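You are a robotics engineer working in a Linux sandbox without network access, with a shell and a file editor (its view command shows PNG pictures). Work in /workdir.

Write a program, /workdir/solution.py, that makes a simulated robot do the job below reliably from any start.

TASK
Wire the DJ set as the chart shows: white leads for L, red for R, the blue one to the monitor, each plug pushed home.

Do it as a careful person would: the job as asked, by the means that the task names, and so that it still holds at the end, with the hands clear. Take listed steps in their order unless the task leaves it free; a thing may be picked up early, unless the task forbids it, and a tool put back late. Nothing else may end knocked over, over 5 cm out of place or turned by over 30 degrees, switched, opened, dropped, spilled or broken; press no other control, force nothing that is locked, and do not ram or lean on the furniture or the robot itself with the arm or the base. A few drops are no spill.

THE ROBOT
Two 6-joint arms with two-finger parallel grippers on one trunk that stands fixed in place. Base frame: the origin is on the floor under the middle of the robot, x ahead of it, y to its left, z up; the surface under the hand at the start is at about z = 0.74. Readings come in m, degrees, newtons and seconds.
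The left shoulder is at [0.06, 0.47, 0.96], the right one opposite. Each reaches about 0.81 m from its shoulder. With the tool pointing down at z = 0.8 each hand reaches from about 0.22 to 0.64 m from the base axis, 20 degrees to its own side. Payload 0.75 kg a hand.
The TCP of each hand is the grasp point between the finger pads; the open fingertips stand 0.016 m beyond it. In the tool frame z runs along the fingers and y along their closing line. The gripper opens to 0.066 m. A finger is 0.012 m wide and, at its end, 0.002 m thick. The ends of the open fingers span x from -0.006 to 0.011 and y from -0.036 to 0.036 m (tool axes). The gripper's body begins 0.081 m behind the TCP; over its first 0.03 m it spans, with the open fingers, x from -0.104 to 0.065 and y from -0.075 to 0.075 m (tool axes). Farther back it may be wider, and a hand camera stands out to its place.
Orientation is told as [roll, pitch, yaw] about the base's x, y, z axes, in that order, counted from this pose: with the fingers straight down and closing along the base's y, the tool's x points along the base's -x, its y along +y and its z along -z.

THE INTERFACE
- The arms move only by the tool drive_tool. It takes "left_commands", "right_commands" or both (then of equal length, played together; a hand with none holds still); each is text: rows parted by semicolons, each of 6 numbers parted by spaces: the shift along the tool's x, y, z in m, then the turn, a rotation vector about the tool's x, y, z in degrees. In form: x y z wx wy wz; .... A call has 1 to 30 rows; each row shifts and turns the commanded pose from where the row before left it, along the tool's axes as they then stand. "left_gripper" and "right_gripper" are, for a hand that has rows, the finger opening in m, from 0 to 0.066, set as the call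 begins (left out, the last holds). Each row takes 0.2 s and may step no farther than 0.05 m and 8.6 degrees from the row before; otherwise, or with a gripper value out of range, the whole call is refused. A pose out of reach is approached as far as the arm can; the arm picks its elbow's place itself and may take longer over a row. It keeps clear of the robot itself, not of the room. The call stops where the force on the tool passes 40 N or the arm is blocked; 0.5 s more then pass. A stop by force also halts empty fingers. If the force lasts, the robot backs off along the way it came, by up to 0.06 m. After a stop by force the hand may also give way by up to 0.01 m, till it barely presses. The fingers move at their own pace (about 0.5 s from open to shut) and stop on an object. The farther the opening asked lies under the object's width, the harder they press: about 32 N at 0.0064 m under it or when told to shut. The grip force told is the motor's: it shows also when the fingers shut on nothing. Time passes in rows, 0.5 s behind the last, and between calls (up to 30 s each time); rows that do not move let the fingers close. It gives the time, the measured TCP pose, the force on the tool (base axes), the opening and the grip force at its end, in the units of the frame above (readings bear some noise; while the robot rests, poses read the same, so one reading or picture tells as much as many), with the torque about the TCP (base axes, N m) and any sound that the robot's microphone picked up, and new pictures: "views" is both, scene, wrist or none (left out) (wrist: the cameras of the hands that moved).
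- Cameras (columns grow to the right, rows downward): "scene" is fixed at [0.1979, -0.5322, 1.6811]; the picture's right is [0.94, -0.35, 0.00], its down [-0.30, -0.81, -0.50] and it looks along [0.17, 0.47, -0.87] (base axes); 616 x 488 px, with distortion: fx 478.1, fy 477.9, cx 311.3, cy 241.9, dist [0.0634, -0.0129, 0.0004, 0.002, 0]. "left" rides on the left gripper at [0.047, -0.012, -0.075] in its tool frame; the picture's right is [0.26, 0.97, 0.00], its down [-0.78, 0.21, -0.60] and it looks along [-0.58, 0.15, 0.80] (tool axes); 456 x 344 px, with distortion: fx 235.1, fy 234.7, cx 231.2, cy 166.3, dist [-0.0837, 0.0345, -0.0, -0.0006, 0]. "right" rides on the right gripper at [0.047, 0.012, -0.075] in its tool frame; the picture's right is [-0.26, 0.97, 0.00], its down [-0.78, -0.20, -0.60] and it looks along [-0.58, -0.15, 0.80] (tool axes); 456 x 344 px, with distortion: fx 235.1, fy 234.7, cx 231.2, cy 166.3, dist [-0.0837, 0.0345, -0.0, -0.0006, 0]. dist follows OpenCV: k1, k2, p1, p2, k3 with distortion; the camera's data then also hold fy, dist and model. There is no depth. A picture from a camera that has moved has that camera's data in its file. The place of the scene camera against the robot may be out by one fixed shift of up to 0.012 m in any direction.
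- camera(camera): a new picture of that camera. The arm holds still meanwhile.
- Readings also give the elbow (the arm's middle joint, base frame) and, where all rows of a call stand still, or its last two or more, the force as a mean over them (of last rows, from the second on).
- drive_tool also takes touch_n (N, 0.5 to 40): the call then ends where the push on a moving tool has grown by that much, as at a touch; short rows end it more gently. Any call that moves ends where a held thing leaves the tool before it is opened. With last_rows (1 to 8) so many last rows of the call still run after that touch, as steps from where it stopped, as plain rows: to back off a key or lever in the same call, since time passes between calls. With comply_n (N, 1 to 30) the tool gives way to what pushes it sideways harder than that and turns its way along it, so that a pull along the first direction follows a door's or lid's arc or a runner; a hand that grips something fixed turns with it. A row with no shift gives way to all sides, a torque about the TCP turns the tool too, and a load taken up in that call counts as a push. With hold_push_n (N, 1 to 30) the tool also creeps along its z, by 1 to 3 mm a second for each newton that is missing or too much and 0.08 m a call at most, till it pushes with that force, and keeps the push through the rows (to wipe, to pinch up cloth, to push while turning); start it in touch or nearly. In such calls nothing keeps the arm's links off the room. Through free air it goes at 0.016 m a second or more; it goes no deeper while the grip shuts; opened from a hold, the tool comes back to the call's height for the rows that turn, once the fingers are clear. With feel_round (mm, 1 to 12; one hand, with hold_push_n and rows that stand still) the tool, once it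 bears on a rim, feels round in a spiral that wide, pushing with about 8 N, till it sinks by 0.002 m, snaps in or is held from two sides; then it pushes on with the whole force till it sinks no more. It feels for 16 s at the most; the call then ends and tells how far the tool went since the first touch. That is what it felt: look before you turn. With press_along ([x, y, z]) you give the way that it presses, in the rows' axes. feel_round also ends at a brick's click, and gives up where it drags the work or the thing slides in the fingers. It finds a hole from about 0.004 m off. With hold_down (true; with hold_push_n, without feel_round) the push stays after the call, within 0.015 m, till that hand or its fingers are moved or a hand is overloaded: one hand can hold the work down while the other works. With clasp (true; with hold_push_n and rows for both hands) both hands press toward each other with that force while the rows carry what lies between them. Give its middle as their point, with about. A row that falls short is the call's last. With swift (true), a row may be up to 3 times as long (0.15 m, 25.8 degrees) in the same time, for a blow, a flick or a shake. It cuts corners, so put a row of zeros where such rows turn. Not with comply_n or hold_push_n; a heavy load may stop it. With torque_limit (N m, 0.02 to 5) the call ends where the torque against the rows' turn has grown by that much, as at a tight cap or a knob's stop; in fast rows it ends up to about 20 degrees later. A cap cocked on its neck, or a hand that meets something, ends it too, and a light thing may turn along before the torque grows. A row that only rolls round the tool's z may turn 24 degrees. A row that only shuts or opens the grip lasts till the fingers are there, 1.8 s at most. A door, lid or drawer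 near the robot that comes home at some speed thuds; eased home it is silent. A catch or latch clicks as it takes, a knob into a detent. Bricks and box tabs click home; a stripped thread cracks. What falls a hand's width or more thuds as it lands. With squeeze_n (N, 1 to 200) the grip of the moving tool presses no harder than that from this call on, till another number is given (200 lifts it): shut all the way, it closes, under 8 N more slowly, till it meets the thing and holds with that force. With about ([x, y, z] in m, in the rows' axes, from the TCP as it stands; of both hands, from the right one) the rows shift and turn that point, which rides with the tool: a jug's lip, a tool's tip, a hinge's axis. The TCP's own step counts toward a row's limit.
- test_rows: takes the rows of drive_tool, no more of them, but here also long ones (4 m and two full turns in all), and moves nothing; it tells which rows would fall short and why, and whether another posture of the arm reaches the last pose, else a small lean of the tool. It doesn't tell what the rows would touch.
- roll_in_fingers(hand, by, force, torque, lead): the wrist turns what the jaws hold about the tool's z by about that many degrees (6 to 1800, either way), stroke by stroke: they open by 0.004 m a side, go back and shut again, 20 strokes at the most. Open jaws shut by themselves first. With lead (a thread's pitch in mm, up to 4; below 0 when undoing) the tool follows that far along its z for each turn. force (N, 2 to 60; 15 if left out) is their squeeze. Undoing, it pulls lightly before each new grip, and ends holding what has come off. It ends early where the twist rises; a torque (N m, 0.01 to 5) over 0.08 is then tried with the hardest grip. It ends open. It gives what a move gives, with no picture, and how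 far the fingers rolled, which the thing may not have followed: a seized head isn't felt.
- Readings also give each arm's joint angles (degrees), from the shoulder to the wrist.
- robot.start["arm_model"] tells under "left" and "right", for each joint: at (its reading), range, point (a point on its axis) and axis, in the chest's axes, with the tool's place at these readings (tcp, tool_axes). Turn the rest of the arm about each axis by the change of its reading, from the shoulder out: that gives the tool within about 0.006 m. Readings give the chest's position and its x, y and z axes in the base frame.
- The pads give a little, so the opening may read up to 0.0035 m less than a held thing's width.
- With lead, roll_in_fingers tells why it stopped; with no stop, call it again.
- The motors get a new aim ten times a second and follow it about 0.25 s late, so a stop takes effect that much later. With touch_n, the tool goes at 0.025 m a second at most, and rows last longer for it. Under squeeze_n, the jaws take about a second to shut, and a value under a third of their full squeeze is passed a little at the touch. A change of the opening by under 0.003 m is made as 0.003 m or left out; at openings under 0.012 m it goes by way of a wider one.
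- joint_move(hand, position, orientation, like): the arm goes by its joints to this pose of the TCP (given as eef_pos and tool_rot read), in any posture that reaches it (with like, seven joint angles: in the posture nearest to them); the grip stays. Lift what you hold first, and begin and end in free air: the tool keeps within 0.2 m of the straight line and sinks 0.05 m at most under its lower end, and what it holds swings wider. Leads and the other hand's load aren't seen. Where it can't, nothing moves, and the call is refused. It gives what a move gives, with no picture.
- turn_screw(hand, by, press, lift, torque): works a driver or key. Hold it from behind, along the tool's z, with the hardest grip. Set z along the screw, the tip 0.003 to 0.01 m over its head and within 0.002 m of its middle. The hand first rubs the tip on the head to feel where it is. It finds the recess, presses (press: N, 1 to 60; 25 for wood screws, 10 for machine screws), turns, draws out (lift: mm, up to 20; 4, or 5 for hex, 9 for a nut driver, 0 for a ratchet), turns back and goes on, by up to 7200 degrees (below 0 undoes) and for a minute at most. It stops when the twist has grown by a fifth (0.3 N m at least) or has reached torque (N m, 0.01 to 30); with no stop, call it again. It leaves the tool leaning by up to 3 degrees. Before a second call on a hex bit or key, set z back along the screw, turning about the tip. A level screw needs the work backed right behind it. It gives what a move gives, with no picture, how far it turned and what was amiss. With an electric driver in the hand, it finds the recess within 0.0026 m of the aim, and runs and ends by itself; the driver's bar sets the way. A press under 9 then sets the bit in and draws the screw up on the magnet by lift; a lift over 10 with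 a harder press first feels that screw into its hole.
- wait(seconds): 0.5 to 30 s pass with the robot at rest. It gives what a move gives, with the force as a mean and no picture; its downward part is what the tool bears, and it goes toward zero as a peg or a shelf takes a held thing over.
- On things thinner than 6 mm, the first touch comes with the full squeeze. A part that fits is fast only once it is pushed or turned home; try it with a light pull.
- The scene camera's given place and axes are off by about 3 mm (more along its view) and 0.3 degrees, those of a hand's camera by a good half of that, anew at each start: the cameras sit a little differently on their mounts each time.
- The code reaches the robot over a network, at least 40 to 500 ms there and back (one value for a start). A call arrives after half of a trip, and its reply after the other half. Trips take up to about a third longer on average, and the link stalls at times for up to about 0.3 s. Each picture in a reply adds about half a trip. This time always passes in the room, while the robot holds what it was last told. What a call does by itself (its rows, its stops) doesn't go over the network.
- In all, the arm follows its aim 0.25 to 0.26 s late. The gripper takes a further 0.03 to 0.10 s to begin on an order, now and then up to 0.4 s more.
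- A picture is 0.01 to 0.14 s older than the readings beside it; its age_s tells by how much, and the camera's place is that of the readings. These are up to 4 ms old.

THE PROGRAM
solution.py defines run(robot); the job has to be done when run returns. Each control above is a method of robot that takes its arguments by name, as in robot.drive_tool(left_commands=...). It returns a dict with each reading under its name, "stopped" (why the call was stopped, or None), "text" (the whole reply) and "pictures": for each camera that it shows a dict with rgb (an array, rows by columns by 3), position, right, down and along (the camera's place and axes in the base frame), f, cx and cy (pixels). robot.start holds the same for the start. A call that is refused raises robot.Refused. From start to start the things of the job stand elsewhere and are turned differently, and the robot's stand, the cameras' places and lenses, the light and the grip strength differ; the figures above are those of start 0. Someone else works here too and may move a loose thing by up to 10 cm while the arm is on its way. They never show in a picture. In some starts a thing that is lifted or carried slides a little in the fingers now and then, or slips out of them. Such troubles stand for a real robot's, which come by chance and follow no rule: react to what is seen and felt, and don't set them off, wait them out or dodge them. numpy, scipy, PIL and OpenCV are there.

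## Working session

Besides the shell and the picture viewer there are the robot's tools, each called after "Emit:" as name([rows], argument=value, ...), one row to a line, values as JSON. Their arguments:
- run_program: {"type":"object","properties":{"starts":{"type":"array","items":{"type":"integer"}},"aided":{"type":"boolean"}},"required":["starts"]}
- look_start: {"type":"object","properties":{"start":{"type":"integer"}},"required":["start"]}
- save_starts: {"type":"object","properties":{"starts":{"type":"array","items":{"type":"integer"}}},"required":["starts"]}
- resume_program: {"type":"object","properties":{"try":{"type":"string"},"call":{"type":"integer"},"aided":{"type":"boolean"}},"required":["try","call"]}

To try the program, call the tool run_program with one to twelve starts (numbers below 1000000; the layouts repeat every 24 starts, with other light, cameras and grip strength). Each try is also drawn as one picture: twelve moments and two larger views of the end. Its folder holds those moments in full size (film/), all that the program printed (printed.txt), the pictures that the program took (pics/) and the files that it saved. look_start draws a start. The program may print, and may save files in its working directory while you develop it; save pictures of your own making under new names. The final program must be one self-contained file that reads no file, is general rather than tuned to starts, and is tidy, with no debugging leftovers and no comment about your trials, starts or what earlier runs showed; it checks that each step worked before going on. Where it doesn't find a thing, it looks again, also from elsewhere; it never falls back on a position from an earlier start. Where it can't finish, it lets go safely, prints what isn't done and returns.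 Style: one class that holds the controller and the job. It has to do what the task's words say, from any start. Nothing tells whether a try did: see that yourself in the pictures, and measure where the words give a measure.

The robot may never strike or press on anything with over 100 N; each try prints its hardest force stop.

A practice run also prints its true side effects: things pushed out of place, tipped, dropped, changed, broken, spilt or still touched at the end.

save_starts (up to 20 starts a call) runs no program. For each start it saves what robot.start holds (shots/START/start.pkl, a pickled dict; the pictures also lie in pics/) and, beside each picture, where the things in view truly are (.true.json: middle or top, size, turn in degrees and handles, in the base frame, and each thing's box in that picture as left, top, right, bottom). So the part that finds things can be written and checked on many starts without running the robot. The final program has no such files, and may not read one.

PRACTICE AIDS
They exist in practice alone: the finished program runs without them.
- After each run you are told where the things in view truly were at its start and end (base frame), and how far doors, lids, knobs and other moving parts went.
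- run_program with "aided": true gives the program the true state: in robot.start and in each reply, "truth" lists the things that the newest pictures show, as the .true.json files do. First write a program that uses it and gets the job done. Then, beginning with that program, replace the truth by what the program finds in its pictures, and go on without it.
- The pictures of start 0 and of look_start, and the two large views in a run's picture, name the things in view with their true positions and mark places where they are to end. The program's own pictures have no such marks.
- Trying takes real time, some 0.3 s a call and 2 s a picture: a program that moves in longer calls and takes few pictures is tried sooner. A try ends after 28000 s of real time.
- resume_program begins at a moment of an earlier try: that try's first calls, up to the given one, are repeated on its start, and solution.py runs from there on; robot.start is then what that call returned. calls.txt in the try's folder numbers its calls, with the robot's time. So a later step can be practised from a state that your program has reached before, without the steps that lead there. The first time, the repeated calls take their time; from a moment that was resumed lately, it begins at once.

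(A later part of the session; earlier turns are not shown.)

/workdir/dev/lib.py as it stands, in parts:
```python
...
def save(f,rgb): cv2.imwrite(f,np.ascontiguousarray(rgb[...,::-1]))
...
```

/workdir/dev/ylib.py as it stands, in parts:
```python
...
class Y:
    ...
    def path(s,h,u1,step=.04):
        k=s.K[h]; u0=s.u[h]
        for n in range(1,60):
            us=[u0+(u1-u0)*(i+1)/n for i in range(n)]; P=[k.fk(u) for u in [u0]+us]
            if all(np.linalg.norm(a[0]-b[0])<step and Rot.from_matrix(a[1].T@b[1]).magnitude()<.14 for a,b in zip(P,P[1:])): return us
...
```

View /workdir/v/c.png

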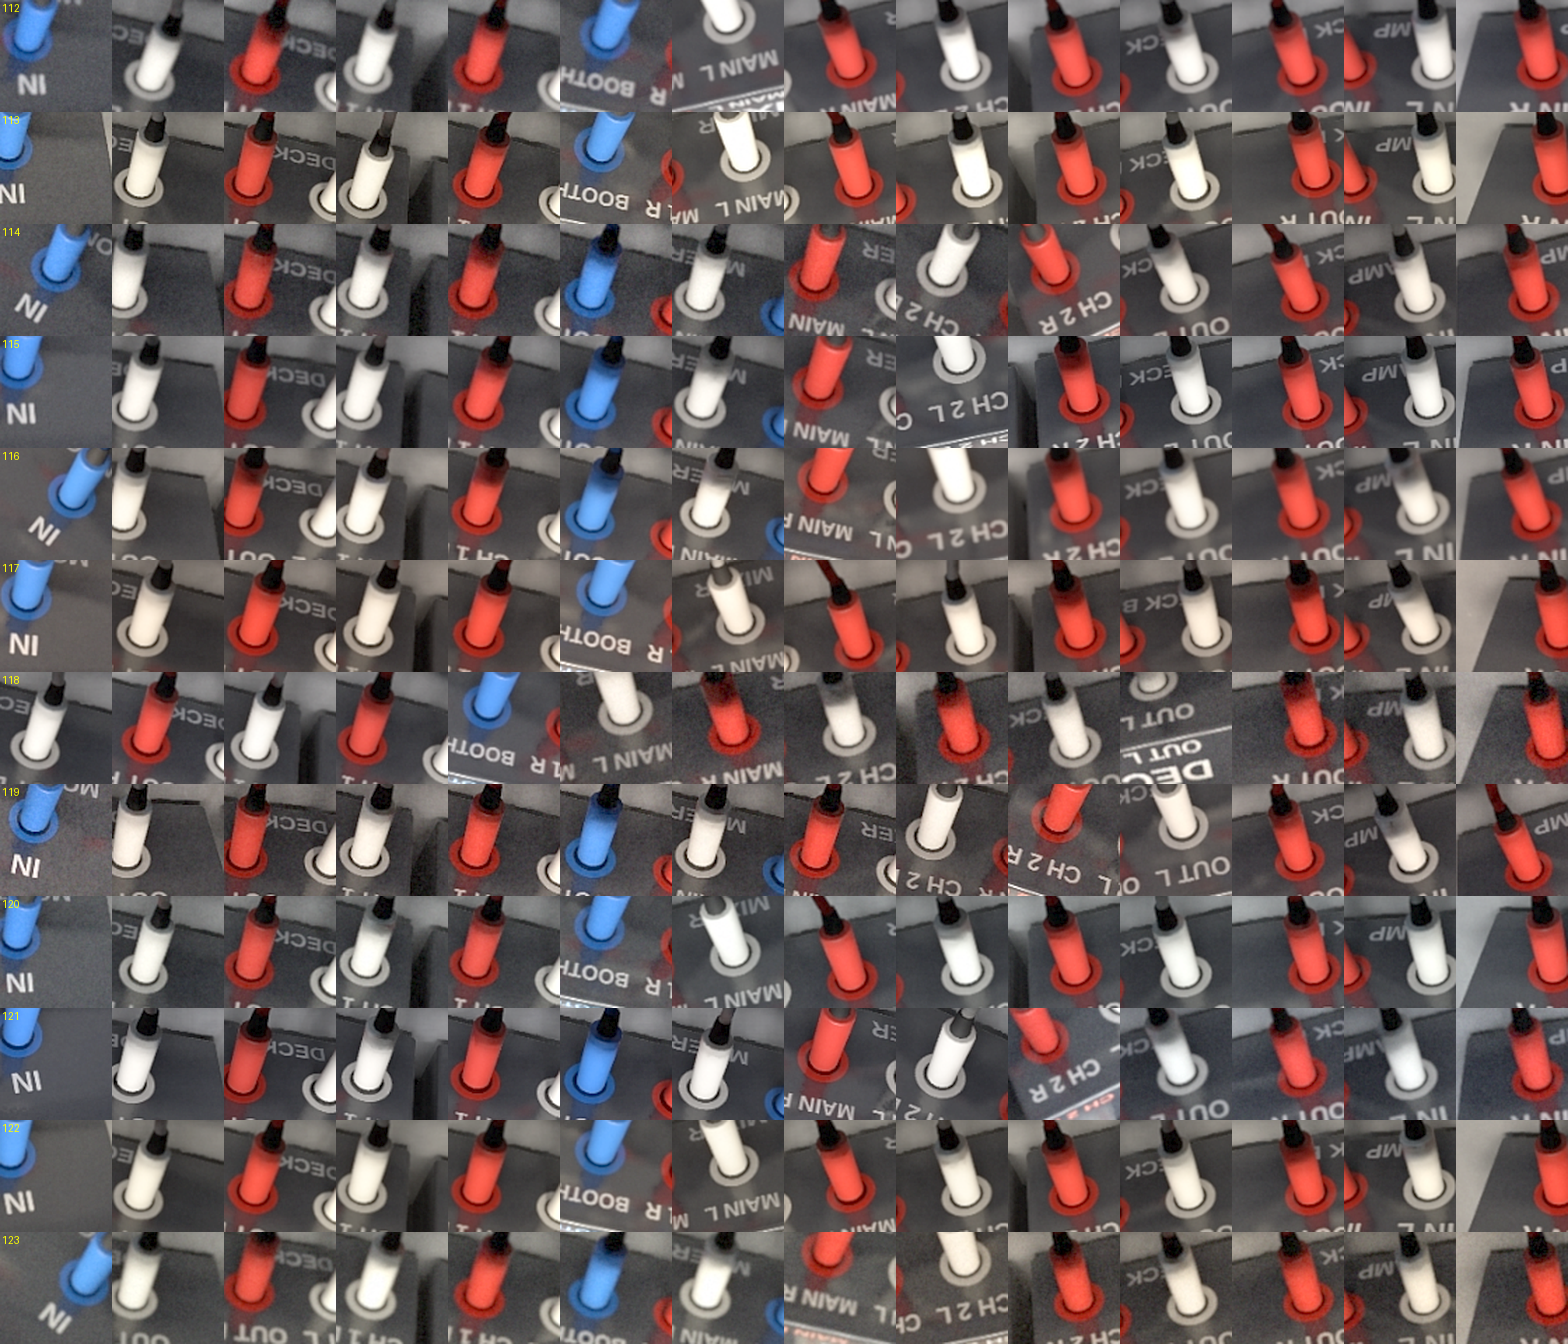

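View /workdir/v/a.png

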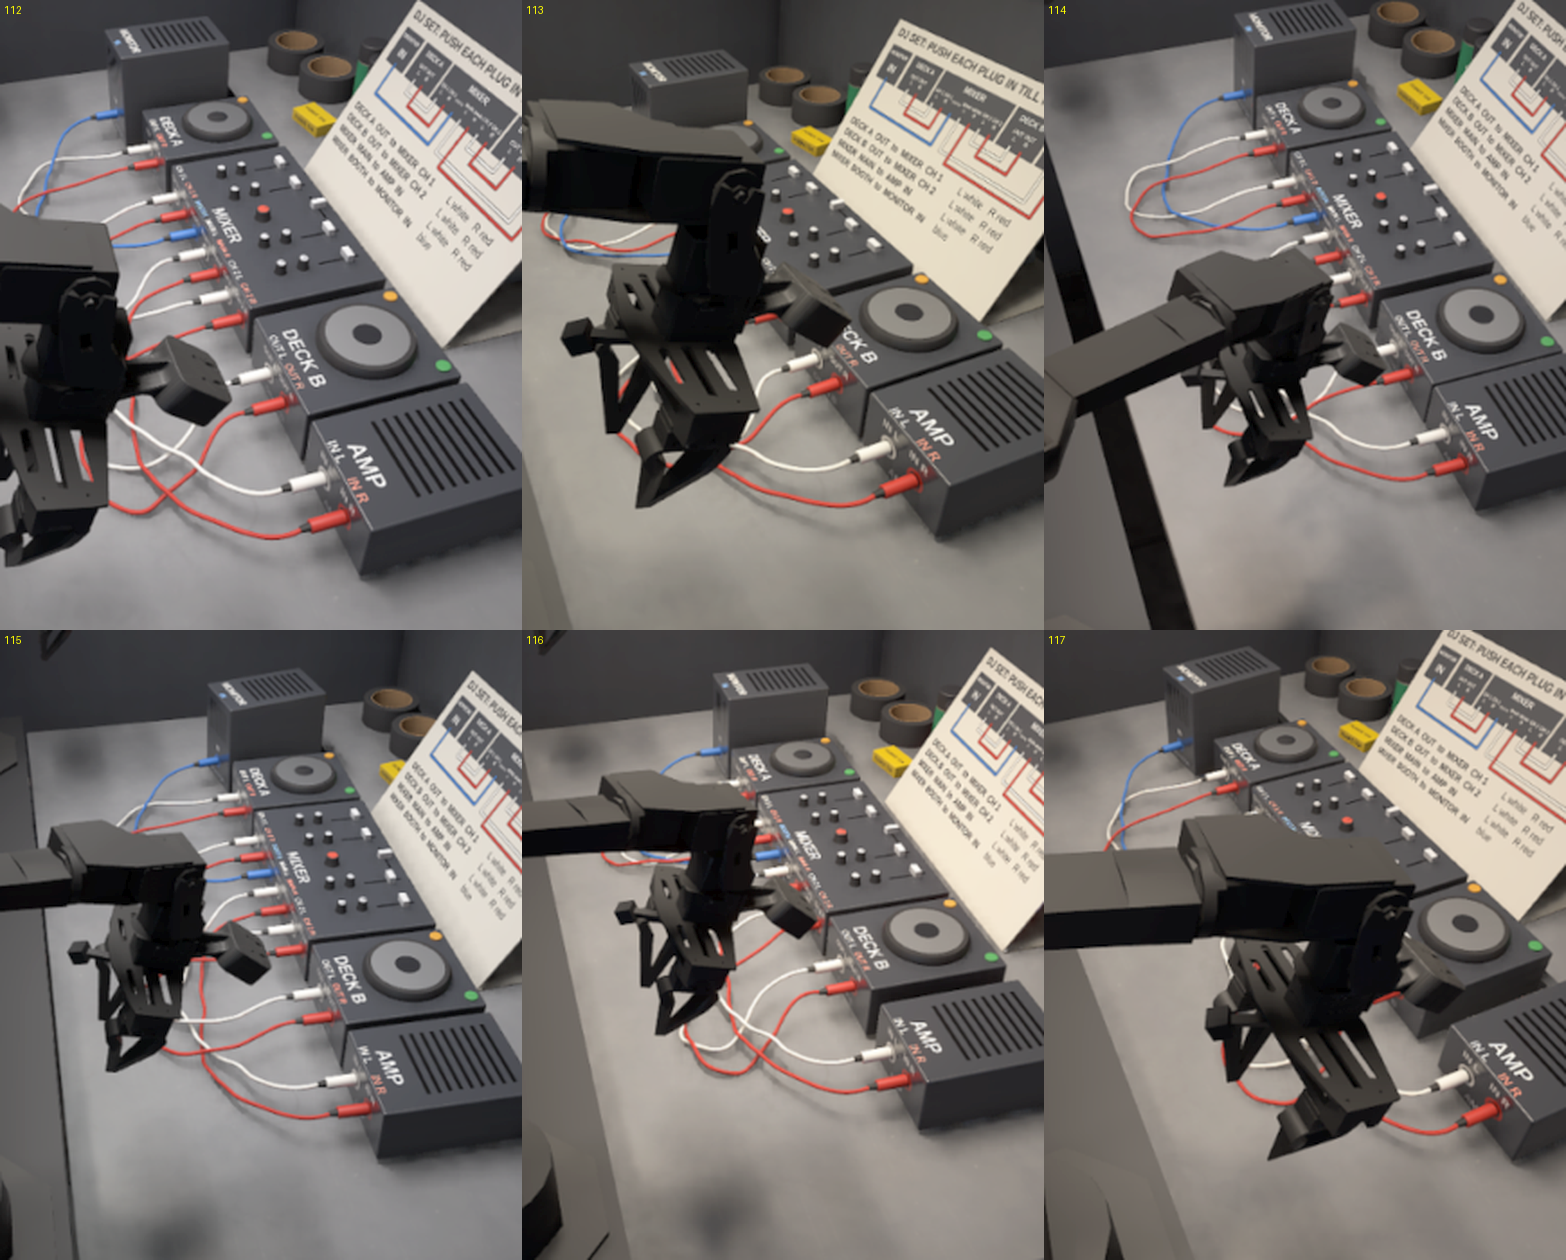

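View /workdir/v/b.png

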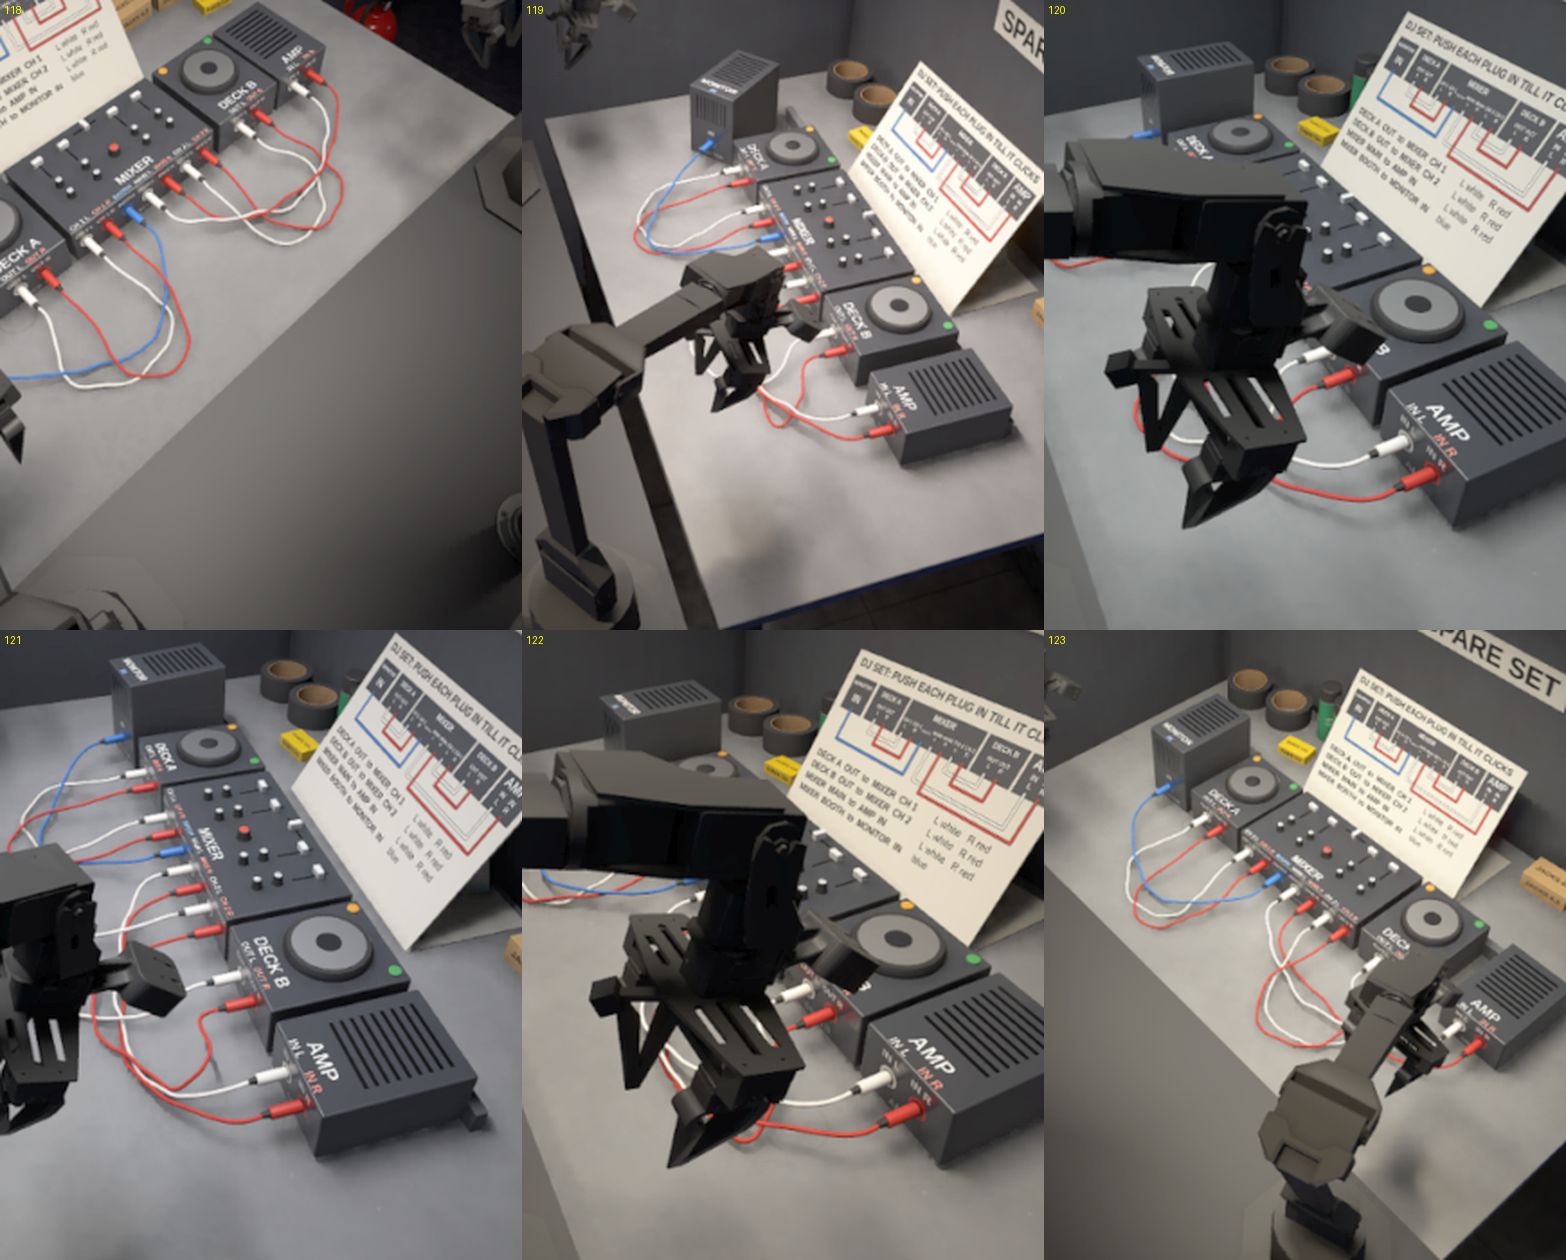

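```bash
cd /workdir/dev; python3 - <<'EOF'
import glob,os
from PIL import Image, ImageDraw
import numpy as np
out=Image.new('RGB',(1560,620))
def lift(im): return Image.fromarray(((np.asarray(im.convert('RGB'))/255.)**.7*255).astype('uint8'))
for i,d in enumerate(('040_start107','041_start118','041_start119')):
    fs=sorted(glob.glob('../runs/'+d+'/pics/*.png'),key=lambda f:int(os.path.basename(f).split('_')[0]))
    f=fs[-16 if i==2 else -17]; im=lift(Image.open(f)); ImageDraw.Draw(im).text((2,2),d+' '+os.path.basename(f),fill=(255,255,0)); out.paste(im,(460*i,0))
for i,f in enumerate([sorted(glob.glob('../runs/041_start119/film/*'))[k] for k in (0,1,2,5,8,11)]):
    im=lift(Image.open(f)).crop((230,40,400,210)).resize((260,260),Image.LANCZOS); ImageDraw.Draw(im).text((2,2),os.path.basename(f),fill=(255,255,0)); out.paste(im,(260*i,352))
out.save('../v/a.png')
EOF
cd ..; grep -nE "open\(|pickle|truth|import os|savez|imwrite|\bprint\(" solution.py; grep -niE "#.*(trial|start [0-9]|earlier|run [0-9]|debug|todo)" solution.py; grep -n "^class \|^def " solution.py; grep -h Setback runs/04[01]_*/printed.txt | cut -c1-70 | sort | uniq -c; grep -l "slipped" runs/04[01]_*/printed.txt
```

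```text
1768:            print("Setback:", setback)
1781:        print("Not done: " + ", ".join(undone) if undone else "All plugs are home.")
106:def unit(v):
110:def norm(v):
114:def turn(vector):
119:def turn_of(matrix):
124:def level(heading):
129:def heading_of(v):
133:def attitude(heading, tilt, roll=0.0):
138:def lattice(xs, ys, zs):
142:def wireframe(corners):
149:class Wiring:
1784:def run(robot):
      2 Setback: a plug slipped out of the left hand
      1 Setback: a plug slipped out of the right hand
      1 Setback: a red plug is out of reach
      3 Setback: a white plug is out of reach
      1 Setback: stopped in row 10 (left hand): the force on the tool passed i
      1 Setback: stopped in row 10 (right hand): the arm was blocked (hand on 
      1 Setback: stopped in row 9 (right hand): the arm was blocked; the comma
      2 Setback: the fingers did not get a red plug alone
      2 Setback: the fingers did not get a white plug alone
      1 Setback: the plug has come out of CH 2 R
      1 Setback: the plug has come out of MAIN R
      1 Setback: the plug in MAIN R is not seen
      2 Setback: the socket AMP IN R is not seen
runs/040_start107/printed.txt
runs/040_start108/printed.txt
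runs/041_start114/printed.txt
```

View /workdir/v/a.png

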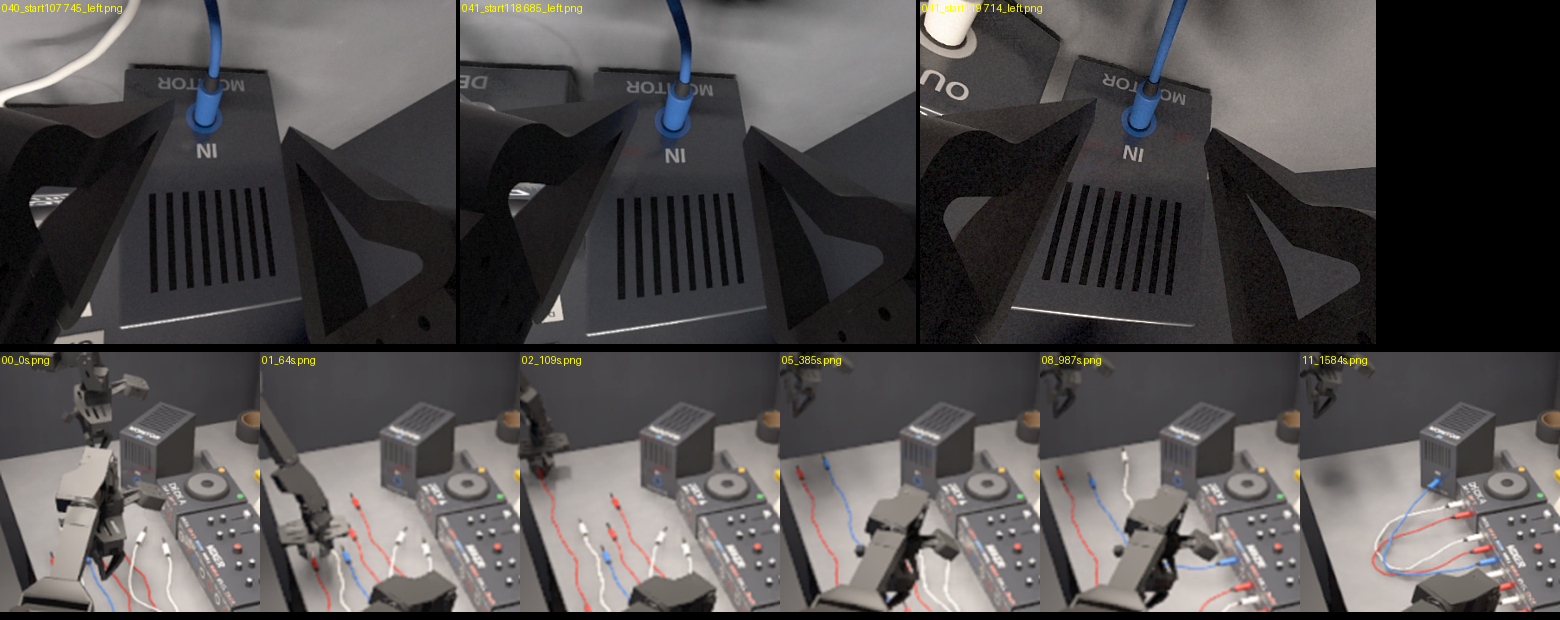

